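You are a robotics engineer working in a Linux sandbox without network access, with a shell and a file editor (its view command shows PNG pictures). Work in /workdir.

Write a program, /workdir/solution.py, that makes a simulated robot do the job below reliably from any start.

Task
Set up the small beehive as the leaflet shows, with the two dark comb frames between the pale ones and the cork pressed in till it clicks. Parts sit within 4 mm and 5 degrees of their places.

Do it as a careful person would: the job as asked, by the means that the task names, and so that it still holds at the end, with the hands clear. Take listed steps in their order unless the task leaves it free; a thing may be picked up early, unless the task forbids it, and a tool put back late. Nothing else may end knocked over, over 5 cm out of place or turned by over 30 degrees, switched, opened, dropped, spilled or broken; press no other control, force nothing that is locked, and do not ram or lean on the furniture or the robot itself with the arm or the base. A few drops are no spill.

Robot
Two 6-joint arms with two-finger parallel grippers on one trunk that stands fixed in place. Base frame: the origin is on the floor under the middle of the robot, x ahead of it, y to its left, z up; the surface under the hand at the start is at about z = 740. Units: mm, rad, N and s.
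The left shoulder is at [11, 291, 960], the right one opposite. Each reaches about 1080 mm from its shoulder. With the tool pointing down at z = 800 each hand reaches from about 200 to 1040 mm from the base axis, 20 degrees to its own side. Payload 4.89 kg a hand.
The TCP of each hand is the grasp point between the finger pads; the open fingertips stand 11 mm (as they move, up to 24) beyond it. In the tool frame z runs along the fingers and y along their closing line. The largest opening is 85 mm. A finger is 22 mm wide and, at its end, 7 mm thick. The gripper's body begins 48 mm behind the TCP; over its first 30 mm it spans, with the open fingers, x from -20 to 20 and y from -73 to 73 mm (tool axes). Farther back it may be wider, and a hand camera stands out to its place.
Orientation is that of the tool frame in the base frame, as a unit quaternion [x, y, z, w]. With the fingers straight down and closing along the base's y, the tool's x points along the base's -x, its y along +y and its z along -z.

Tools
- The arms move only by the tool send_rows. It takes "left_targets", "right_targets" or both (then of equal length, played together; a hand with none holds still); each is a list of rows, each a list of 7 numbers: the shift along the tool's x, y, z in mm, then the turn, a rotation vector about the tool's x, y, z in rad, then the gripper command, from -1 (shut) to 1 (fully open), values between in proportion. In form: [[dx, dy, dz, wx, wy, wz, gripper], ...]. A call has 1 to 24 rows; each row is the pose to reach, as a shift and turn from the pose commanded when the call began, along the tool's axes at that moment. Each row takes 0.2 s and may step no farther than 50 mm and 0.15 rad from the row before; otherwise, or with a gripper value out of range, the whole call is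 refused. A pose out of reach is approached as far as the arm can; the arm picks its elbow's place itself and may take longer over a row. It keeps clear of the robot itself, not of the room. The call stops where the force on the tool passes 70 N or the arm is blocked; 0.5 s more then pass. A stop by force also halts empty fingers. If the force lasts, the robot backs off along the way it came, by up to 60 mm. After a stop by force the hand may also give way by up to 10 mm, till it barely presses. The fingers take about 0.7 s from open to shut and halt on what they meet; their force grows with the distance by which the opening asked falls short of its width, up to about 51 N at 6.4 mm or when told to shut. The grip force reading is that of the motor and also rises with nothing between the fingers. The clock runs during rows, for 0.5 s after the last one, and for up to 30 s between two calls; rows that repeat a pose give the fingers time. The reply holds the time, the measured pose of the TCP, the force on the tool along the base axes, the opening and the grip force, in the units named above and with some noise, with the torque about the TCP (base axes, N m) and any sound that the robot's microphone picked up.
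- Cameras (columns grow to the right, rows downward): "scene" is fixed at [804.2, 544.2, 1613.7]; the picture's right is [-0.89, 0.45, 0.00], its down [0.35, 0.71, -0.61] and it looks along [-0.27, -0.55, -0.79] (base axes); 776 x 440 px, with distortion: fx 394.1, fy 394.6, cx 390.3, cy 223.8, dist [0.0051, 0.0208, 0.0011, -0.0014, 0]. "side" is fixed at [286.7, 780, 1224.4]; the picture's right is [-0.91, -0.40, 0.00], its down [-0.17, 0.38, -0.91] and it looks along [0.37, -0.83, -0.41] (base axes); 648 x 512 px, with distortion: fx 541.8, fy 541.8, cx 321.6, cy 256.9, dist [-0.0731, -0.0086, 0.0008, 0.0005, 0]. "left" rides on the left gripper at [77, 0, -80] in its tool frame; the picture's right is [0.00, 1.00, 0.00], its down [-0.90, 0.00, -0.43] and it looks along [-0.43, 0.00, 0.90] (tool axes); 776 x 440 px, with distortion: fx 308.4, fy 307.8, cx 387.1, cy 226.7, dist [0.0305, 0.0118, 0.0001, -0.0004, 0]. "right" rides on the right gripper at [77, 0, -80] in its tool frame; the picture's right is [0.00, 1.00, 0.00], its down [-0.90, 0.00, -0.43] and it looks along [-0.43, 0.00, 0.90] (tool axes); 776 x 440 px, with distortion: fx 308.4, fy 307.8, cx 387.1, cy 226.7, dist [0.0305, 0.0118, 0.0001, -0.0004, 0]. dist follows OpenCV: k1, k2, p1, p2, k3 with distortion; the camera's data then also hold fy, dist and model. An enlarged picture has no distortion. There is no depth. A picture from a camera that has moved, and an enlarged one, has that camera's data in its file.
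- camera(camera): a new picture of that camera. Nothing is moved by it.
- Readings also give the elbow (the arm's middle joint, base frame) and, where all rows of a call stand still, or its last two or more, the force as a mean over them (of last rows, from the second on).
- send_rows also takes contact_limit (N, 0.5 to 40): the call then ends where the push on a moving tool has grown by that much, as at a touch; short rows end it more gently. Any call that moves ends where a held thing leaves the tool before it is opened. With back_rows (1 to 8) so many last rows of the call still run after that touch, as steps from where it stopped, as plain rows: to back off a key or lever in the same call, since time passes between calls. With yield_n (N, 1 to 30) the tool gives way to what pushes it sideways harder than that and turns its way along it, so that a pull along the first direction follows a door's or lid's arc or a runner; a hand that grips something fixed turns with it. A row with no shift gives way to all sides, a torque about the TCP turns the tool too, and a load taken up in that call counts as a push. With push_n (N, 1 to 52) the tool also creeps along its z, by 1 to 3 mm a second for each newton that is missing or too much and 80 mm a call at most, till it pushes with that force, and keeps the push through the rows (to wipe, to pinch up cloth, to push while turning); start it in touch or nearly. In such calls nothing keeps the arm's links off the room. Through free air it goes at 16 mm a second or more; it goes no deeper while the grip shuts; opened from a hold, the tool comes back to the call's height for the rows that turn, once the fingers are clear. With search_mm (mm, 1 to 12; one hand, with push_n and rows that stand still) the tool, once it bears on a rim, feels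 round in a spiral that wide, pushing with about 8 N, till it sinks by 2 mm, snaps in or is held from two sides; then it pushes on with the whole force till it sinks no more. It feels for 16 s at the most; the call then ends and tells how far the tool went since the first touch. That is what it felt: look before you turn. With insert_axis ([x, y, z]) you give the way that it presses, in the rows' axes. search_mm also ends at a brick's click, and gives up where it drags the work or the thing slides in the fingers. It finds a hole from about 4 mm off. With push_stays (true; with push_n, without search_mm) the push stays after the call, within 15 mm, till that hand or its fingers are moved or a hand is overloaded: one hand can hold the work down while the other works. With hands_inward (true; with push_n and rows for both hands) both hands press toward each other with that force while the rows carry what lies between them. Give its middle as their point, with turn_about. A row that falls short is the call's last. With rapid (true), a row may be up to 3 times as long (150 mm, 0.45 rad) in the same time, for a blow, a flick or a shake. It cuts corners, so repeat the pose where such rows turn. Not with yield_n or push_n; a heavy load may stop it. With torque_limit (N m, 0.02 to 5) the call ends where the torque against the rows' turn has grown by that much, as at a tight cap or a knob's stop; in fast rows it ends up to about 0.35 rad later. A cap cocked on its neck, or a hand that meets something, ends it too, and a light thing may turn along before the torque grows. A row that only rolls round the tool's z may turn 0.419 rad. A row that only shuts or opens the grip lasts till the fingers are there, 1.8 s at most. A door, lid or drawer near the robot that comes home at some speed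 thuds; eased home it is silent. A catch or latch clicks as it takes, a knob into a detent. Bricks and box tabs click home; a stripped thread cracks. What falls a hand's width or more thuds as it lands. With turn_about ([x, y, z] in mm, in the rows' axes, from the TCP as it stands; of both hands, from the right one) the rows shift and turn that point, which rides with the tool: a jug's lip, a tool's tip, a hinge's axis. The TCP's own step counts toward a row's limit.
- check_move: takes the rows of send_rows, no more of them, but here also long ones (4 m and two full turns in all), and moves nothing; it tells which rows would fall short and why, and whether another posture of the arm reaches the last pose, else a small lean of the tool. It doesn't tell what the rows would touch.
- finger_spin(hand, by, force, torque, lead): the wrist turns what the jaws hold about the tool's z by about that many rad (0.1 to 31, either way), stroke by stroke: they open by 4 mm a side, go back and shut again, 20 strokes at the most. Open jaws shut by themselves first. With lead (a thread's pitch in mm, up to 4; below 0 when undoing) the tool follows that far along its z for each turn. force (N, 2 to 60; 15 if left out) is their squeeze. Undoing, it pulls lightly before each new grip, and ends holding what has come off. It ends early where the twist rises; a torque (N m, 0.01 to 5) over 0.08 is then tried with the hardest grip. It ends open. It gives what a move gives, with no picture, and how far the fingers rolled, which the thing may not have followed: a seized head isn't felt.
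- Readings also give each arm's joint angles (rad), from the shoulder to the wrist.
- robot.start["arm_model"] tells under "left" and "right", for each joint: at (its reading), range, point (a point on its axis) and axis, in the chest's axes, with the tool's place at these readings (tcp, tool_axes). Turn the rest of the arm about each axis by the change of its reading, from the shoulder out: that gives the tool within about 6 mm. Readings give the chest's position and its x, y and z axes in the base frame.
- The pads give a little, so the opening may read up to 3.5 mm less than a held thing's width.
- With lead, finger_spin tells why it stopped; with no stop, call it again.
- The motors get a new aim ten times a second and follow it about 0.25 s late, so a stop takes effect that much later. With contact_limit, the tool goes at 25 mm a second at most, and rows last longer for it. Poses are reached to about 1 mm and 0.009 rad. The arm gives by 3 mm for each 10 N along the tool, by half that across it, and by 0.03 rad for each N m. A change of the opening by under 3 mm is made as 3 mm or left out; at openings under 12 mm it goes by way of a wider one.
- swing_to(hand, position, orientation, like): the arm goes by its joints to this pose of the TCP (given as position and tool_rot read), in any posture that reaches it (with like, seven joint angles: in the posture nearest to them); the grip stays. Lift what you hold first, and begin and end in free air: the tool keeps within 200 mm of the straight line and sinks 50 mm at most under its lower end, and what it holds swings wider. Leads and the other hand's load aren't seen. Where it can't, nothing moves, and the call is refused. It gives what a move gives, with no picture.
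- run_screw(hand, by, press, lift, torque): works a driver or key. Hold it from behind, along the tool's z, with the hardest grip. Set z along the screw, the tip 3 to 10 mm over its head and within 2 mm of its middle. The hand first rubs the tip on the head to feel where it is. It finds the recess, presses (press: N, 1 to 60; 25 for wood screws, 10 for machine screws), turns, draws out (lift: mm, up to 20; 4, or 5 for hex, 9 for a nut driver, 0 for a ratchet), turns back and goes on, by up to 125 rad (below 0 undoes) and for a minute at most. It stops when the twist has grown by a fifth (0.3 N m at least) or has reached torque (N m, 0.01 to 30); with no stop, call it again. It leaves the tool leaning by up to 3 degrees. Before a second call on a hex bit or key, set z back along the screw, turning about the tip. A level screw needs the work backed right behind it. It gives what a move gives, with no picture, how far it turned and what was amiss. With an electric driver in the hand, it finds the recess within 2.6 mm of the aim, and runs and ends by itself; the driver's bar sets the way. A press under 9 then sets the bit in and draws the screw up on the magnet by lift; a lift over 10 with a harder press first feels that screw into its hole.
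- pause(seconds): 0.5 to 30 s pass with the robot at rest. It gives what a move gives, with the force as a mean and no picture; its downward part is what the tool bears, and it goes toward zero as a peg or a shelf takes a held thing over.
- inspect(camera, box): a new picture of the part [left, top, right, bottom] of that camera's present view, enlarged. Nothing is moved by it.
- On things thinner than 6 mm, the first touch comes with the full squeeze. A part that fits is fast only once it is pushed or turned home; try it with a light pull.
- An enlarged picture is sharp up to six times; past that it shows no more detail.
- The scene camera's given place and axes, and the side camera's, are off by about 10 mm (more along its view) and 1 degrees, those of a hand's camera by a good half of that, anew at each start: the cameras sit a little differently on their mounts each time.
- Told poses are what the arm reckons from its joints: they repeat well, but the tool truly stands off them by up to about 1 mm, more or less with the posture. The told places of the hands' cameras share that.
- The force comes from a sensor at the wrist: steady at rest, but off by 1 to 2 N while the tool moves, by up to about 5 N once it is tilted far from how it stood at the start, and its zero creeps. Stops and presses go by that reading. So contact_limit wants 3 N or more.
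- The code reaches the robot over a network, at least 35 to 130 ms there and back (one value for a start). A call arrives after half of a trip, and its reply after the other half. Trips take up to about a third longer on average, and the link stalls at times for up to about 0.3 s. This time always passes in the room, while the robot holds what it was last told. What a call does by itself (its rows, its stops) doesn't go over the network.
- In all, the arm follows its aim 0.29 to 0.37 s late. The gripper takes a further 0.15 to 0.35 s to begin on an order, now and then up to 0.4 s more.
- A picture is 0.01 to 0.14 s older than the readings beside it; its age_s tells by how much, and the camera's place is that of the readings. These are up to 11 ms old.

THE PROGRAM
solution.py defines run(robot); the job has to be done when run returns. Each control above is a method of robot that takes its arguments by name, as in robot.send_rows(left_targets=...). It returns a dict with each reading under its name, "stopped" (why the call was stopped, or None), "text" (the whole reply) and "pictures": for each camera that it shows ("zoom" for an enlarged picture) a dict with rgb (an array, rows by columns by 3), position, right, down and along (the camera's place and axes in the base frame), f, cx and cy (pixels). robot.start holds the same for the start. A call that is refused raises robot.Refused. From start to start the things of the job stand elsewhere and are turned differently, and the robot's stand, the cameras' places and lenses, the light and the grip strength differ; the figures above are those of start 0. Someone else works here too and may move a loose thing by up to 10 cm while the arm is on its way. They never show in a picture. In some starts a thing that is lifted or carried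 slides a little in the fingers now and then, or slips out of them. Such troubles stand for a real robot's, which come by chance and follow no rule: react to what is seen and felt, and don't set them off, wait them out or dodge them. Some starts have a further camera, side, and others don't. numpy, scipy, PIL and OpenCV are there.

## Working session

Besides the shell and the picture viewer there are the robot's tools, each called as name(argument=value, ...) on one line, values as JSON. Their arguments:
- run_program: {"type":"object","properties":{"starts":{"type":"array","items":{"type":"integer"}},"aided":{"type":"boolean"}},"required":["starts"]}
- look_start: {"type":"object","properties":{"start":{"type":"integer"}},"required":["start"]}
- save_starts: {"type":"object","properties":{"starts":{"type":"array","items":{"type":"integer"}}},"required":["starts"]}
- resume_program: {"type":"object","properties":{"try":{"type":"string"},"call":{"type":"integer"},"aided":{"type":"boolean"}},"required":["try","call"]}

Start 0 reads:
time: 0.0
left_position: [552.8, 90.9, 1090.3]
left_tool_rot: [0.0, 1.0, 0.0, 0.0]
left_ft_force: [0.0, 0.0, 0.0]
left_ft_torque: [0.0, 0.0, 0.0]
left_gripper_width: 85.2
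left_grasp_force: 0.1
left_joint angles: [0.36, 0.208, 0.0, 1.475, 1.681, 1.571, 0.36]
left_elbow: [140.0, 382.9, 1376.0]
right_position: [636.1, -326.2, 1126.3]
right_tool_rot: [0.0, 1.0, 0.0, 0.0]
right_ft_force: [0.0, 0.0, 0.0]
right_ft_torque: [0.0, 0.0, 0.0]
right_gripper_width: 85.2
right_grasp_force: 0.0
right_joint angles: [-0.07, 0.18, 0.0, 1.415, 1.595, 1.571, -0.07]
right_elbow: [137.0, -418.1, 1378.0]
chest position: [0.1, 0.1, 959.9]
chest axes: [[1.0, -0.0002, 0.0], [0.0002, 1.0, 0.0], [0.0, 0.0, 1.0]]
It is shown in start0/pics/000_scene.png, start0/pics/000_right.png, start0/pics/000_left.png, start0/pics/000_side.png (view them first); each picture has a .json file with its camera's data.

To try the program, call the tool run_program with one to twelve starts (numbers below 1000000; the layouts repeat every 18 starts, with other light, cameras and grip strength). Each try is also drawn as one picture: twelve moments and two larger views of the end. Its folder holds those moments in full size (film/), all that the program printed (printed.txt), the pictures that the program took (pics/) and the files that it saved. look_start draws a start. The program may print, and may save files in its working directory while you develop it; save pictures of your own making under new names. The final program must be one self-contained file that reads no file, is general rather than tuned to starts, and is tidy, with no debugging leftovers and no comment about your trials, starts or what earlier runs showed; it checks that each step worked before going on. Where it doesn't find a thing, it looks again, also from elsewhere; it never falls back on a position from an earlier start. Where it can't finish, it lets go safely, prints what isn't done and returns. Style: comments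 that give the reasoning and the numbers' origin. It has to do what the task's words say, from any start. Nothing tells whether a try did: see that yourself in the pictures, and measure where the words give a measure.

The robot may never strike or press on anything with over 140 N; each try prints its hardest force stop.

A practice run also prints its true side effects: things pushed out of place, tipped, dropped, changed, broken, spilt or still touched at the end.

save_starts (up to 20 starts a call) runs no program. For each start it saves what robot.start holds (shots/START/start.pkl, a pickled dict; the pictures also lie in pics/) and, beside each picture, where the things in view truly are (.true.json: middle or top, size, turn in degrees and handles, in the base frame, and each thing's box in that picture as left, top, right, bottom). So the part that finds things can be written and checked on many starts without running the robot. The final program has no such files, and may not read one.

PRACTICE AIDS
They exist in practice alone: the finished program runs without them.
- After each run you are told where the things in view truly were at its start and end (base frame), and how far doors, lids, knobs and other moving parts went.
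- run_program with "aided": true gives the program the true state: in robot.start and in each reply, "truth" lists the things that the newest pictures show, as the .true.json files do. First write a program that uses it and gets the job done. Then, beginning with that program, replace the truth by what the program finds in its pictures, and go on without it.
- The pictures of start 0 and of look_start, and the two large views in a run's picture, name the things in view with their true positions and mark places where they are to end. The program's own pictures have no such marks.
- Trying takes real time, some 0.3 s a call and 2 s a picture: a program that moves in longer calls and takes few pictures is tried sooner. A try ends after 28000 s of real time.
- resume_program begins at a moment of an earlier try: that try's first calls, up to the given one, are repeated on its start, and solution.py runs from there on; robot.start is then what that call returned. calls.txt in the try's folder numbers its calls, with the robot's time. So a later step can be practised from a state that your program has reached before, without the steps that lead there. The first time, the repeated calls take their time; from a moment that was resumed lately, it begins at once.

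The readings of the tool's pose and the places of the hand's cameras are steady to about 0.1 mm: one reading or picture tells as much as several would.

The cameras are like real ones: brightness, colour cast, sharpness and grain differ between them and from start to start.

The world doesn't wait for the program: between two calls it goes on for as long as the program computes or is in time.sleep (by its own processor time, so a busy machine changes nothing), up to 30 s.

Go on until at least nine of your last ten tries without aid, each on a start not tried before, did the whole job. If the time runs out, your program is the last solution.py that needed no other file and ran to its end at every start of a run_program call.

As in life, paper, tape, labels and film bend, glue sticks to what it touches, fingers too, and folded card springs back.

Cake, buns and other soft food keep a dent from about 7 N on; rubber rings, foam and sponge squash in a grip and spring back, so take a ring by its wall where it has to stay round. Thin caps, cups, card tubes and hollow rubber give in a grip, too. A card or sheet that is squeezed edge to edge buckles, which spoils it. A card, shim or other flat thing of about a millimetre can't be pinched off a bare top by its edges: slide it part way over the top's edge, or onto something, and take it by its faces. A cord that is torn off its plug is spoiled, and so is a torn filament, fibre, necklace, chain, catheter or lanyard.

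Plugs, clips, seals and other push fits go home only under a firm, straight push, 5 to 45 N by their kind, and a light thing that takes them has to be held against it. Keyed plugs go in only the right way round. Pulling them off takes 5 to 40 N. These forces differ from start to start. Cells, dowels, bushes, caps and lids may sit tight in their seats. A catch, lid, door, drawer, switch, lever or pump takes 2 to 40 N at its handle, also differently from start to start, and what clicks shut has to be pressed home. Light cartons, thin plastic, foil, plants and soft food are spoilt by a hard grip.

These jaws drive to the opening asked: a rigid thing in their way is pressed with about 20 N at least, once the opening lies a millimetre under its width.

```bash
cd /workdir; ls -laR . | head -50; cat start0/pics/*.json
```

```text
.:
total 16
drwxr-xr-x  4 agent agent 4096 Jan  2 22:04 .
drwxr-xr-x 22 root  root  4096 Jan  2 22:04 ..
drwxr-xr-x  2 agent agent 4096 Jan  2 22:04 pics
drwxr-xr-x  3 agent agent 4096 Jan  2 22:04 start0

./pics:
total 8
drwxr-xr-x 2 agent agent 4096 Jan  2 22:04 .
drwxr-xr-x 4 agent agent 4096 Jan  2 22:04 ..

./start0:
total 12
drwxr-xr-x 3 agent agent 4096 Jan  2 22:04 .
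drwxr-xr-x 4 agent agent 4096 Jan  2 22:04 ..
drwxr-xr-x 2 agent agent 4096 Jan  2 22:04 pics

./start0/pics:
total 1940
drwxr-xr-x 2 agent agent   4096 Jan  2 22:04 .
drwxr-xr-x 3 agent agent   4096 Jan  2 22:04 ..
-rw-r--r-- 1 agent agent    272 Jan  1  1970 000_left.json
-rw-r--r-- 1 agent agent 530180 Jan  1  1970 000_left.png
-rw-r--r-- 1 agent agent    273 Jan  1  1970 000_right.json
-rw-r--r-- 1 agent agent 486947 Jan  1  1970 000_right.png
-rw-r--r-- 1 agent agent    273 Jan  1  1970 000_scene.json
-rw-r--r-- 1 agent agent 497428 Jan  1  1970 000_scene.png
-rw-r--r-- 1 agent agent    275 Jan  1  1970 000_side.json
-rw-r--r-- 1 agent agent 440826 Jan  1  1970 000_side.png
{"position": [475.9, 91.1, 1169.6], "right": [0.0016, 1.0, -0.0007], "down": [0.9035, -0.0012, 0.4286], "along": [0.4286, -0.0014, -0.9035], "f": 308.4, "cx": 387.1, "cy": 226.7, "fy": 307.8, "dist": [0.0305, 0.0118, 0.0001, -0.0004, 0], "model": "radial", "age_s": 0.048}{"position": [558.8, -326.8, 1207.2], "right": [0.001, 1.0, -0.0001], "down": [0.9031, -0.0009, 0.4295], "along": [0.4295, -0.0006, -0.9031], "f": 308.4, "cx": 387.1, "cy": 226.7, "fy": 307.8, "dist": [0.0305, 0.0118, 0.0001, -0.0004, 0], "model": "radial", "age_s": 0.049}{"position": [804.2, 544.2, 1613.7], "right": [-0.8943, 0.4475, 0.0], "down": [0.3539, 0.7072, -0.612], "along": [-0.2739, -0.5473, -0.7908], "f": 394.1, "cx": 390.3, "cy": 223.8, "fy": 394.6, "dist": [0.0051, 0.0208, 0.0011, -0.0014, 0], "model": "radial", "age_s": 0.024}{"position": [286.7, 780.0, 1224.4], "right": [-0.9149, -0.4037, 0.0], "down": [-0.167, 0.3786, -0.9104], "along": [0.3675, -0.8329, -0.4138], "f": 541.8, "cx": 321.6, "cy": 256.9, "fy": 541.8, "dist": [-0.0731, -0.0086, 0.0008, 0.0005, 0], "model": "radial", "age_s": 0.026}
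```

View /workdir/start0/pics/000_scene.png

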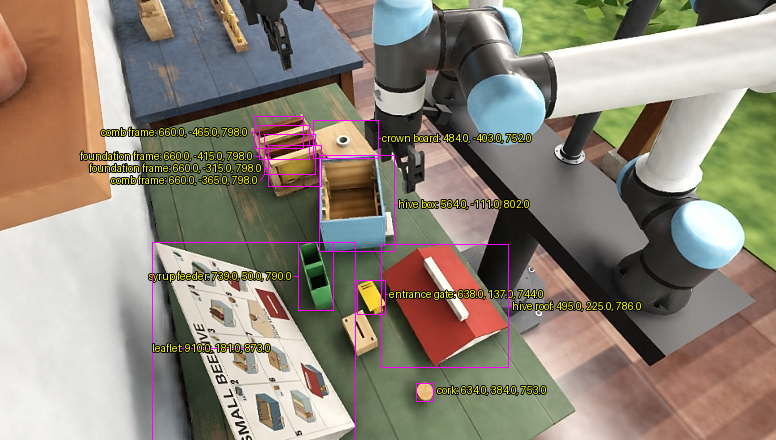

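View /workdir/start0/pics/000_right.png

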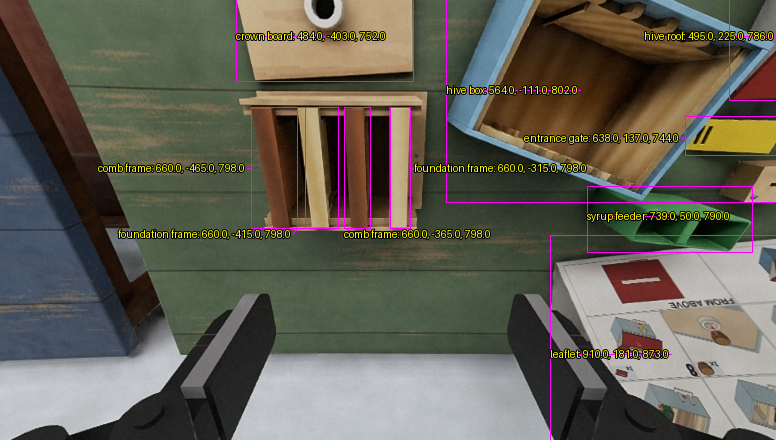

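View /workdir/start0/pics/000_left.png

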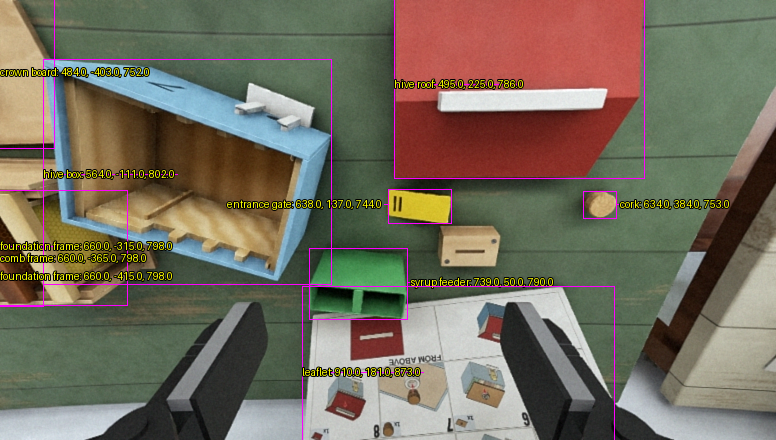

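View /workdir/start0/pics/000_side.png

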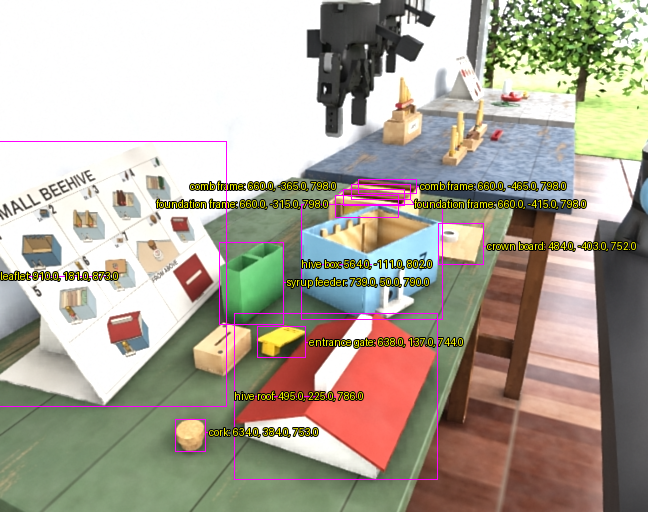

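save_starts(starts=[0,1,2,3,4,5,6,7,8,9,10,11,12,13,14,15,16,17])

```text
shots/0: start.pkl, pics/000_scene.true.json, pics/000_right.true.json, pics/000_left.true.json, pics/000_side.true.json
shots/1: start.pkl, pics/000_scene.true.json, pics/000_right.true.json, pics/000_left.true.json, pics/000_side.true.json
shots/2: start.pkl, pics/000_scene.true.json, pics/000_right.true.json, pics/000_left.true.json, pics/000_side.true.json
shots/3: start.pkl, pics/000_scene.true.json, pics/000_right.true.json, pics/000_left.true.json, pics/000_side.true.json
shots/4: start.pkl, pics/000_scene.true.json, pics/000_right.true.json, pics/000_left.true.json, pics/000_side.true.json
shots/5: start.pkl, pics/000_scene.true.json, pics/000_right.true.json, pics/000_left.true.json, pics/000_side.true.json
shots/6: start.pkl, pics/000_scene.true.json, pics/000_right.true.json, pics/000_left.true.json, pics/000_side.true.json
shots/7: start.pkl, pics/000_scene.true.json, pics/000_right.true.json, pics/000_left.true.json, pics/000_side.true.json
shots/8: start.pkl, pics/000_scene.true.json, pics/000_right.true.json, pics/000_left.true.json, pics/000_side.true.json
shots/9: start.pkl, pics/000_scene.true.json, pics/000_right.true.json, pics/000_left.true.json, pics/000_side.true.json
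shots/10: start.pkl, pics/000_scene.true.json, pics/000_right.true.json, pics/000_left.true.json, pics/000_side.true.json
shots/11: start.pkl, pics/000_scene.true.json, pics/000_right.true.json, pics/000_left.true.json, pics/000_side.true.json
shots/12: start.pkl, pics/000_scene.true.json, pics/000_right.true.json, pics/000_left.true.json, pics/000_side.true.json
shots/13: start.pkl, pics/000_scene.true.json, pics/000_right.true.json, pics/000_left.true.json, pics/000_side.true.json
shots/14: start.pkl, pics/000_scene.true.json, pics/000_right.true.json, pics/000_left.true.json, pics/000_side.true.json
shots/15: start.pkl, pics/000_scene.true.json, pics/000_right.true.json, pics/000_left.true.json, pics/000_side.true.json
shots/16: start.pkl, pics/000_scene.true.json, pics/000_right.true.json, pics/000_left.true.json, pics/000_side.true.json
shots/17: start.pkl, pics/000_scene.true.json, pics/000_right.true.json, pics/000_left.true.json, pics/000_side.true.json
```

```bash
cd /workdir; cat > solution.py <<'E'
def run(robot):
    print({k:v for k,v in robot.start.items() if k!='pictures'})
    r=robot.inspect(camera='side', box=[0,140,230,410])
    print(r['text'])
    r=robot.inspect(camera='scene', box=[150,240,360,440])
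    r=robot.inspect(camera='left', box=[300,280,620,440])
    r=robot.inspect(camera='left', box=[40,50,340,290])
    r=robot.inspect(camera='left', box=[380,170,640,280])
    r=robot.inspect(camera='side', box=[290,170,500,330])
    print({k:v for k,v in r['pictures']['zoom'].items() if k!='rgb'}, r['pictures']['zoom']['rgb'].shape)
E
nproc; free -g; python3 -c "import cv2,scipy,numpy,sys;print(cv2.__version__,scipy.__version__,numpy.__version__,sys.version)"; pip list 2>/dev/null
```

```text
2
               total        used        free      shared  buff/cache   available
Mem:               3           0           3           0           0           3
Swap:              0           0           0
4.12.0 1.16.1 2.3.5 3.13.15 (main, Aug  5 2026, 12:25:43) [GCC 15.3.0]
```

run_program(starts=[0], aided=true)

```text
start 0: the program ran to its end; ended at 0 s after 6 calls; force stops 0; side effects: none; picture: runs/002_start0/film.png
truly, at the start (base frame, mm): hive box middle [564.0, -111.0, 802.0], turned -110.0 degrees; foundation frame middle [660.0, -315.0, 798.0], turned -90.0 degrees; comb frame middle [660.0, -365.0, 798.0], turned -90.0 degrees; comb frame middle [660.0, -465.0, 798.0], turned -90.0 degrees; foundation frame middle [660.0, -415.0, 798.0], turned -90.0 degrees; syrup feeder middle [739.0, 50.0, 790.0], turned -7.0 degrees; entrance gate middle [638.0, 137.0, 744.0], turned 178.0 degrees; crown board middle [484.0, -403.0, 752.0], turned -87.0 degrees; hive roof middle [495.0, 225.0, 786.0], turned -90.0 degrees; cork middle [634.0, 384.0, 753.0], turned -159.0 degrees; leaflet middle [910.0, 181.0, 873.0], turned -82.0 degrees
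truly, at the end (base frame, mm): hive box middle [564.0, -111.0, 802.0], turned -110.0 degrees; foundation frame middle [660.0, -315.0, 798.0], turned -90.0 degrees; comb frame middle [660.0, -365.0, 798.0], turned -90.0 degrees; comb frame middle [660.0, -465.0, 798.0], turned -90.0 degrees; foundation frame middle [660.0, -415.0, 798.0], turned -90.0 degrees; syrup feeder middle [739.0, 50.0, 790.0], turned -7.0 degrees; entrance gate middle [638.0, 137.0, 744.0], turned 178.0 degrees; crown board middle [484.0, -403.0, 752.0], turned -87.0 degrees; hive roof middle [495.0, 225.0, 786.0], turned -90.0 degrees; cork middle [634.0, 384.0, 753.0], turned -159.0 degrees; leaflet middle [910.0, 181.0, 873.0], turned -82.0 degrees
.0]}, {'name': 'entrance gate', 'centre': [638.0, 137.0, 744.0], 'size': [40.0, 22.0, 88.0], 'yaw': 178.0, 'tilt': 75, 'foot_top_z': [722.0, 767.0]}, {'name': 'crown board', 'centre': [484.0, -403.0, 752.0], 'size': [208.0, 144.0, 24.0], 'yaw': -87.0, 'tilt': 0, 'foot_top_z': [740.0, 764.0]}, {'name': 'hive roof', 'centre': [495.0, 225.0, 786.0], 'size': [250.0, 194.0, 92.0], 'yaw': -90.0, 'tilt': 0, 'foot_top_z': [740.0, 832.0]}, {'name': 'cork', 'centre': [634.0, 384.0, 753.0], 'size': [34.0, 34.0, 26.0], 'yaw': -159.0, 'tilt': 0, 'foot_top_z': [740.0, 766.0]}, {'name': 'leaflet', 'centre': [910.0, 181.0, 873.0], 'size': [420.0, 193.0, 265.0], 'yaw': -82.0, 'tilt': 0, 'foot_top_z': [740.0, 1005.0]}], 'arm_model': {'left': {'at': [0.36024, 0.20752, 0.0, 1.47411, 1.68128, 1.57045, 0.35989], 'range': [[-2.96706, 2.96706], [-1.65806, 1.95477], [0.0, 0.0], [0.03491, 2.86234], [-1.15192, 4.76475], [-2.96706, 2.96706], [-3.05433, 3.05433]], 'point': [[60.0, 420.0, 0.0], [11.4, 290.9, 0.0], [11.4, 290.9, 0.0], [139.5, 382.6, 415.9], [504.1, 245.3, 372.5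], [459.4, 126.4, 372.5], [552.9, 91.2, 272.5]], 'axis': [[0.0, 0.0, -1.0], [0.3524, 0.9358, 0.0], [0.0, 0.0, 0.0], [0.3524, 0.9358, 0.0], [-0.3524, -0.9358, 0.0], [0.9358, -0.3524, -0.0003], [0.0004, 0.0003, 1.0]], 'slides': [False, False, False, False, False, False, False], 'tcp': [552.8, 91.1, 130.4], 'tool_axes': [[-1.0, 0.0002, 0.0004], [0.0002, 1.0, -0.0003], [-0.0004, -0.0003, -1.0]]}, 'right': {'at': [-0.06981, 0.18064, 0.0, 1.41476, 1.59593, 1.57062, -0.06981], 'range': [[-2.96706, 2.96706], [-1.65806, 1.95477], [0.0, 0.0], [0.03491, 2.86234], [-1.15192, 4.76475], [-2.96706, 2.96706], [-3.05433, 3.05433]], 'point': [[60.0, -420.0, 0.0], [69.6, -282.3, 0.0], [69.6, -282.3, 0.0], [136.7, -418.3, 418.1], [527.6, -445.7, 408.4], [536.4, -319.0, 408.4], [636.2, -325.9, 308.5]], 'axis': [[0.0, 0.0, 1.0], [0.0697, 0.9976, 0.0], [0.0, 0.0, 0.0], [0.0697, 0.9976, 0.0], [-0.0697, -0.9976, 0.0], [-0.9976, 0.0697, -0.0005], [0.0005, 0.0001, -1.0]], 'slides': [False, False, False, False, False, False, False], 'tcp': [636.3, -325.9, 166.4], 'tool_axes': [[-1.0, -0.0001, -0.0005], [-0.0001, 1.0, 0.0001], [0.0005, 0.0001, -1.0]]}}}
1.83 times; it has an f, cx and cy of its own
{'position': array([ 286.7,  780. , 1224.4]), 'right': array([-0.9149, -0.4037,  0.    ]), 'down': array([-0.167 ,  0.3786, -0.9104]), 'along': array([ 0.3675, -0.8329, -0.4138]), 'f': 1657.4, 'cx': 96.9, 'cy': 278.1, 'age_s': 0.022} (513, 648, 3)
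```

```bash
cd /workdir; ls -R runs; head -c 3000 runs/002_start0/printed.txt; echo; cat shots/0/pics/000_scene.true.json; ls shots/*/pics | head -60
```

```text
runs:
002_start0

runs/002_start0:
calls.txt
film
film.png
pics
printed.txt
solution.py

runs/002_start0/film:
00_0s.png
01_0s.png
02_0s.png
03_0s.png
04_0s.png
05_0s.png
06_0s.png
07_0s.png
08_0s.png
09_0s.png
10_0s.png
11_0s.png

runs/002_start0/pics:
000_left.json
000_left.png
000_right.json
000_right.png
000_scene.json
000_scene.png
000_side.json
000_side.png
001_zoom.json
001_zoom.png
002_zoom.json
002_zoom.png
003_zoom.json
003_zoom.png
004_zoom.json
004_zoom.png
005_zoom.json
005_zoom.png
006_zoom.json
006_zoom.png
{'stopped': None, 'text': 'time: 0.0\nleft_position: [552.8, 90.9, 1090.3]\nleft_tool_rot: [0.0, 1.0, 0.0, 0.0]\nleft_ft_force: [0.0, 0.0, 0.0]\nleft_ft_torque: [0.0, 0.0, 0.0]\nleft_gripper_width: 85.2\nleft_grasp_force: 0.1\nleft_joint angles: [0.36, 0.208, 0.0, 1.475, 1.681, 1.571, 0.36]\nleft_elbow: [140.0, 382.9, 1376.0]\nright_position: [636.1, -326.2, 1126.3]\nright_tool_rot: [0.0, 1.0, 0.0, 0.0]\nright_ft_force: [0.0, 0.0, 0.0]\nright_ft_torque: [0.0, 0.0, 0.0]\nright_gripper_width: 85.2\nright_grasp_force: 0.0\nright_joint angles: [-0.07, 0.18, 0.0, 1.415, 1.595, 1.571, -0.07]\nright_elbow: [137.0, -418.1, 1378.0]\nchest position: [0.1, 0.1, 959.9]\nchest axes: [[1.0, -0.0002, 0.0], [0.0002, 1.0, 0.0], [0.0, 0.0, 1.0]]', 'time': 0.0, 'left_position': [552.8, 90.9, 1090.3], 'left_tool_rot': [0.0, 1.0, 0.0, 0.0], 'left_ft_force': [0.0, 0.0, 0.0], 'left_ft_torque': [0.0, 0.0, 0.0], 'left_gripper_width': 85.2, 'left_grasp_force': 0.1, 'left_joint angles': [0.36, 0.208, 0.0, 1.475, 1.681, 1.571, 0.36], 'left_elbow': [140.0, 382.9, 1376.0], 'right_position': [636.1, -326.2, 1126.3], 'right_tool_rot':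 [0.0, 1.0, 0.0, 0.0], 'right_ft_force': [0.0, 0.0, 0.0], 'right_ft_torque': [0.0, 0.0, 0.0], 'right_gripper_width': 85.2, 'right_grasp_force': 0.0, 'right_joint angles': [-0.07, 0.18, 0.0, 1.415, 1.595, 1.571, -0.07], 'right_elbow': [137.0, -418.1, 1378.0], 'chest position': [0.1, 0.1, 959.9], 'chest axes': [[1.0, -0.0002, 0.0], [0.0002, 1.0, 0.0], [0.0, 0.0, 1.0]], 'truth': [{'name': 'hive box', 'centre': [564.0, -111.0, 802.0], 'size': [222.0, 184.0, 124.0], 'yaw': -110.0, 'tilt': 0, 'foot_top_z': [740.0, 864.0]}, {'name': 'foundation frame', 'centre': [660.0, -315.0, 798.0], 'size': [22.0, 144.0, 92.0], 'yaw': -90.0, 'tilt': 0, 'foot_top_z': [752.0, 844.0]}, {'name': 'comb frame', 'centre': [660.0, -365.0, 798.0], 'size': [22.0, 144.0, 92.0], 'yaw': -90.0, 'tilt': 0, 'foot_top_z': [752.0, 844.0]}, {'name': 'comb frame', 'centre': [660.0, -465.0, 798.0], 'size': [22.0, 144.0, 92.0], 'yaw': -90.0, 'tilt': 0, 'foot_top_z': [752.0, 844.0]}, {'name': 'foundation frame', 'centre': [660.0, -415.0, 798.0], 'size': [22.0, 144.0, 92.0], 'yaw': -90.0, 'tilt': 0, 'foot_top_z': [752.0, 844.0]}, {'name': 'syrup feeder', 'centre': [739.0, 50.0, 790.0], 'size': [44.0, 127.0, 100.0], 'yaw': -7.0, 'tilt': 0, 'foot_top_z': [740.0, 840.0]}, {'name': 'entrance gate', 'centre': [638.0, 137.0, 744.0], 'size': [40.0, 22.0, 88.0], 'yaw': 178.0, 'tilt': 75, 'foot_top_z': [722.0, 767.0]}, {'name': 'crown board', 'centre': [484.0, -403.0, 752.0], 'size': [208.0, 144.0, 24.0], 'yaw': -87.0, 'tilt': 0, 'foot_top_z': [740.0, 764.0]}, {'name': 'hive roof', 'centre': [495.0, 225.0, 786.0], 'size': [250.0, 194.0, 92.0], 'yaw': -90.0, 'tilt': 0, 'foot_top_z': [740.0, 832.0]}, {'name': 'cork', 'centre': [634.0, 384.0, 753.0], 'size': [34.0, 34.0, 26.0], 'yaw': -159.0, 'tilt': 0, 'foot_top_z': [740.0, 766.0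]}, {'name': 'leaflet', 'centre': [910.0, 181.0, 873.0], 'size': [420.0, 19
{"time_s": 0.0, "things": [{"name": "hive box", "centre": [564.0, -111.0, 802.0], "size": [222.0, 184.0, 124.0], "yaw": -110.0, "tilt": 0, "foot_top_z": [740.0, 864.0], "box": [319, 155, 394, 251]}, {"name": "foundation frame", "centre": [660.0, -315.0, 798.0], "size": [22.0, 144.0, 92.0], "yaw": -90.0, "tilt": 0, "foot_top_z": [752.0, 844.0], "box": [268, 145, 321, 186]}, {"name": "comb frame", "centre": [660.0, -365.0, 798.0], "size": [22.0, 144.0, 92.0], "yaw": -90.0, "tilt": 0, "foot_top_z": [752.0, 844.0], "box": [264, 134, 315, 174]}, {"name": "comb frame", "centre": [660.0, -465.0, 798.0], "size": [22.0, 144.0, 92.0], "yaw": -90.0, "tilt": 0, "foot_top_z": [752.0, 844.0], "box": [254, 116, 303, 148]}, {"name": "foundation frame", "centre": [660.0, -415.0, 798.0], "size": [22.0, 144.0, 92.0], "yaw": -90.0, "tilt": 0, "foot_top_z": [752.0, 844.0], "box": [259, 125, 309, 159]}, {"name": "syrup feeder", "centre": [739.0, 50.0, 790.0], "size": [44.0, 127.0, 100.0], "yaw": -7.0, "tilt": 0, "foot_top_z": [740.0, 840.0], "box": [298, 242, 333, 310]}, {"name": "entrance gate", "centre": [638.0, 137.0, 744.0], "size": [40.0, 22.0, 88.0], "yaw": 178.0, "tilt": 75, "foot_top_z": [722.0, 767.0], "box": [357, 280, 385, 314]}, {"name": "crown board", "centre": [484.0, -403.0, 752.0], "size": [208.0, 144.0, 24.0], "yaw": -87.0, "tilt": 0, "foot_top_z": [740.0, 764.0], "box": [313, 120, 378, 158]}, {"name": "hive roof", "centre": [495.0, 225.0, 786.0], "size": [250.0, 194.0, 92.0], "yaw": -90.0, "tilt": 0, "foot_top_z": [740.0, 832.0], "box": [381, 244, 508, 367]}, {"name": "cork", "centre": [634.0, 384.0, 753.0], "size": [34.0, 34.0, 26.0], "yaw": -159.0, "tilt": 0, "foot_top_z": [740.0, 766.0], "box": [416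, 383, 433, 401]}, {"name": "leaflet", "centre": [910.0, 181.0, 873.0], "size": [420.0, 193.0, 265.0], "yaw": -82.0, "tilt": 0, "foot_top_z": [740.0, 1005.0], "box": [152, 242, 355, 452]}]}shots/0/pics:
000_left.json
000_left.png
000_left.true.json
000_right.json
000_right.png
000_right.true.json
000_scene.json
000_scene.png
000_scene.true.json
000_side.json
000_side.png
000_side.true.json

shots/1/pics:
000_left.json
000_left.png
000_left.true.json
000_right.json
000_right.png
000_right.true.json
000_scene.json
000_scene.png
000_scene.true.json
000_side.json
000_side.png
000_side.true.json

shots/10/pics:
000_left.json
000_left.png
000_left.true.json
000_right.json
000_right.png
000_right.true.json
000_scene.json
000_scene.png
000_scene.true.json
000_side.json
000_side.png
000_side.true.json

shots/11/pics:
000_left.json
000_left.png
000_left.true.json
000_right.json
000_right.png
000_right.true.json
000_scene.json
000_scene.png
000_scene.true.json
000_side.json
000_side.png
000_side.true.json

shots/12/pics:
000_left.json
000_left.png
000_left.true.json
```

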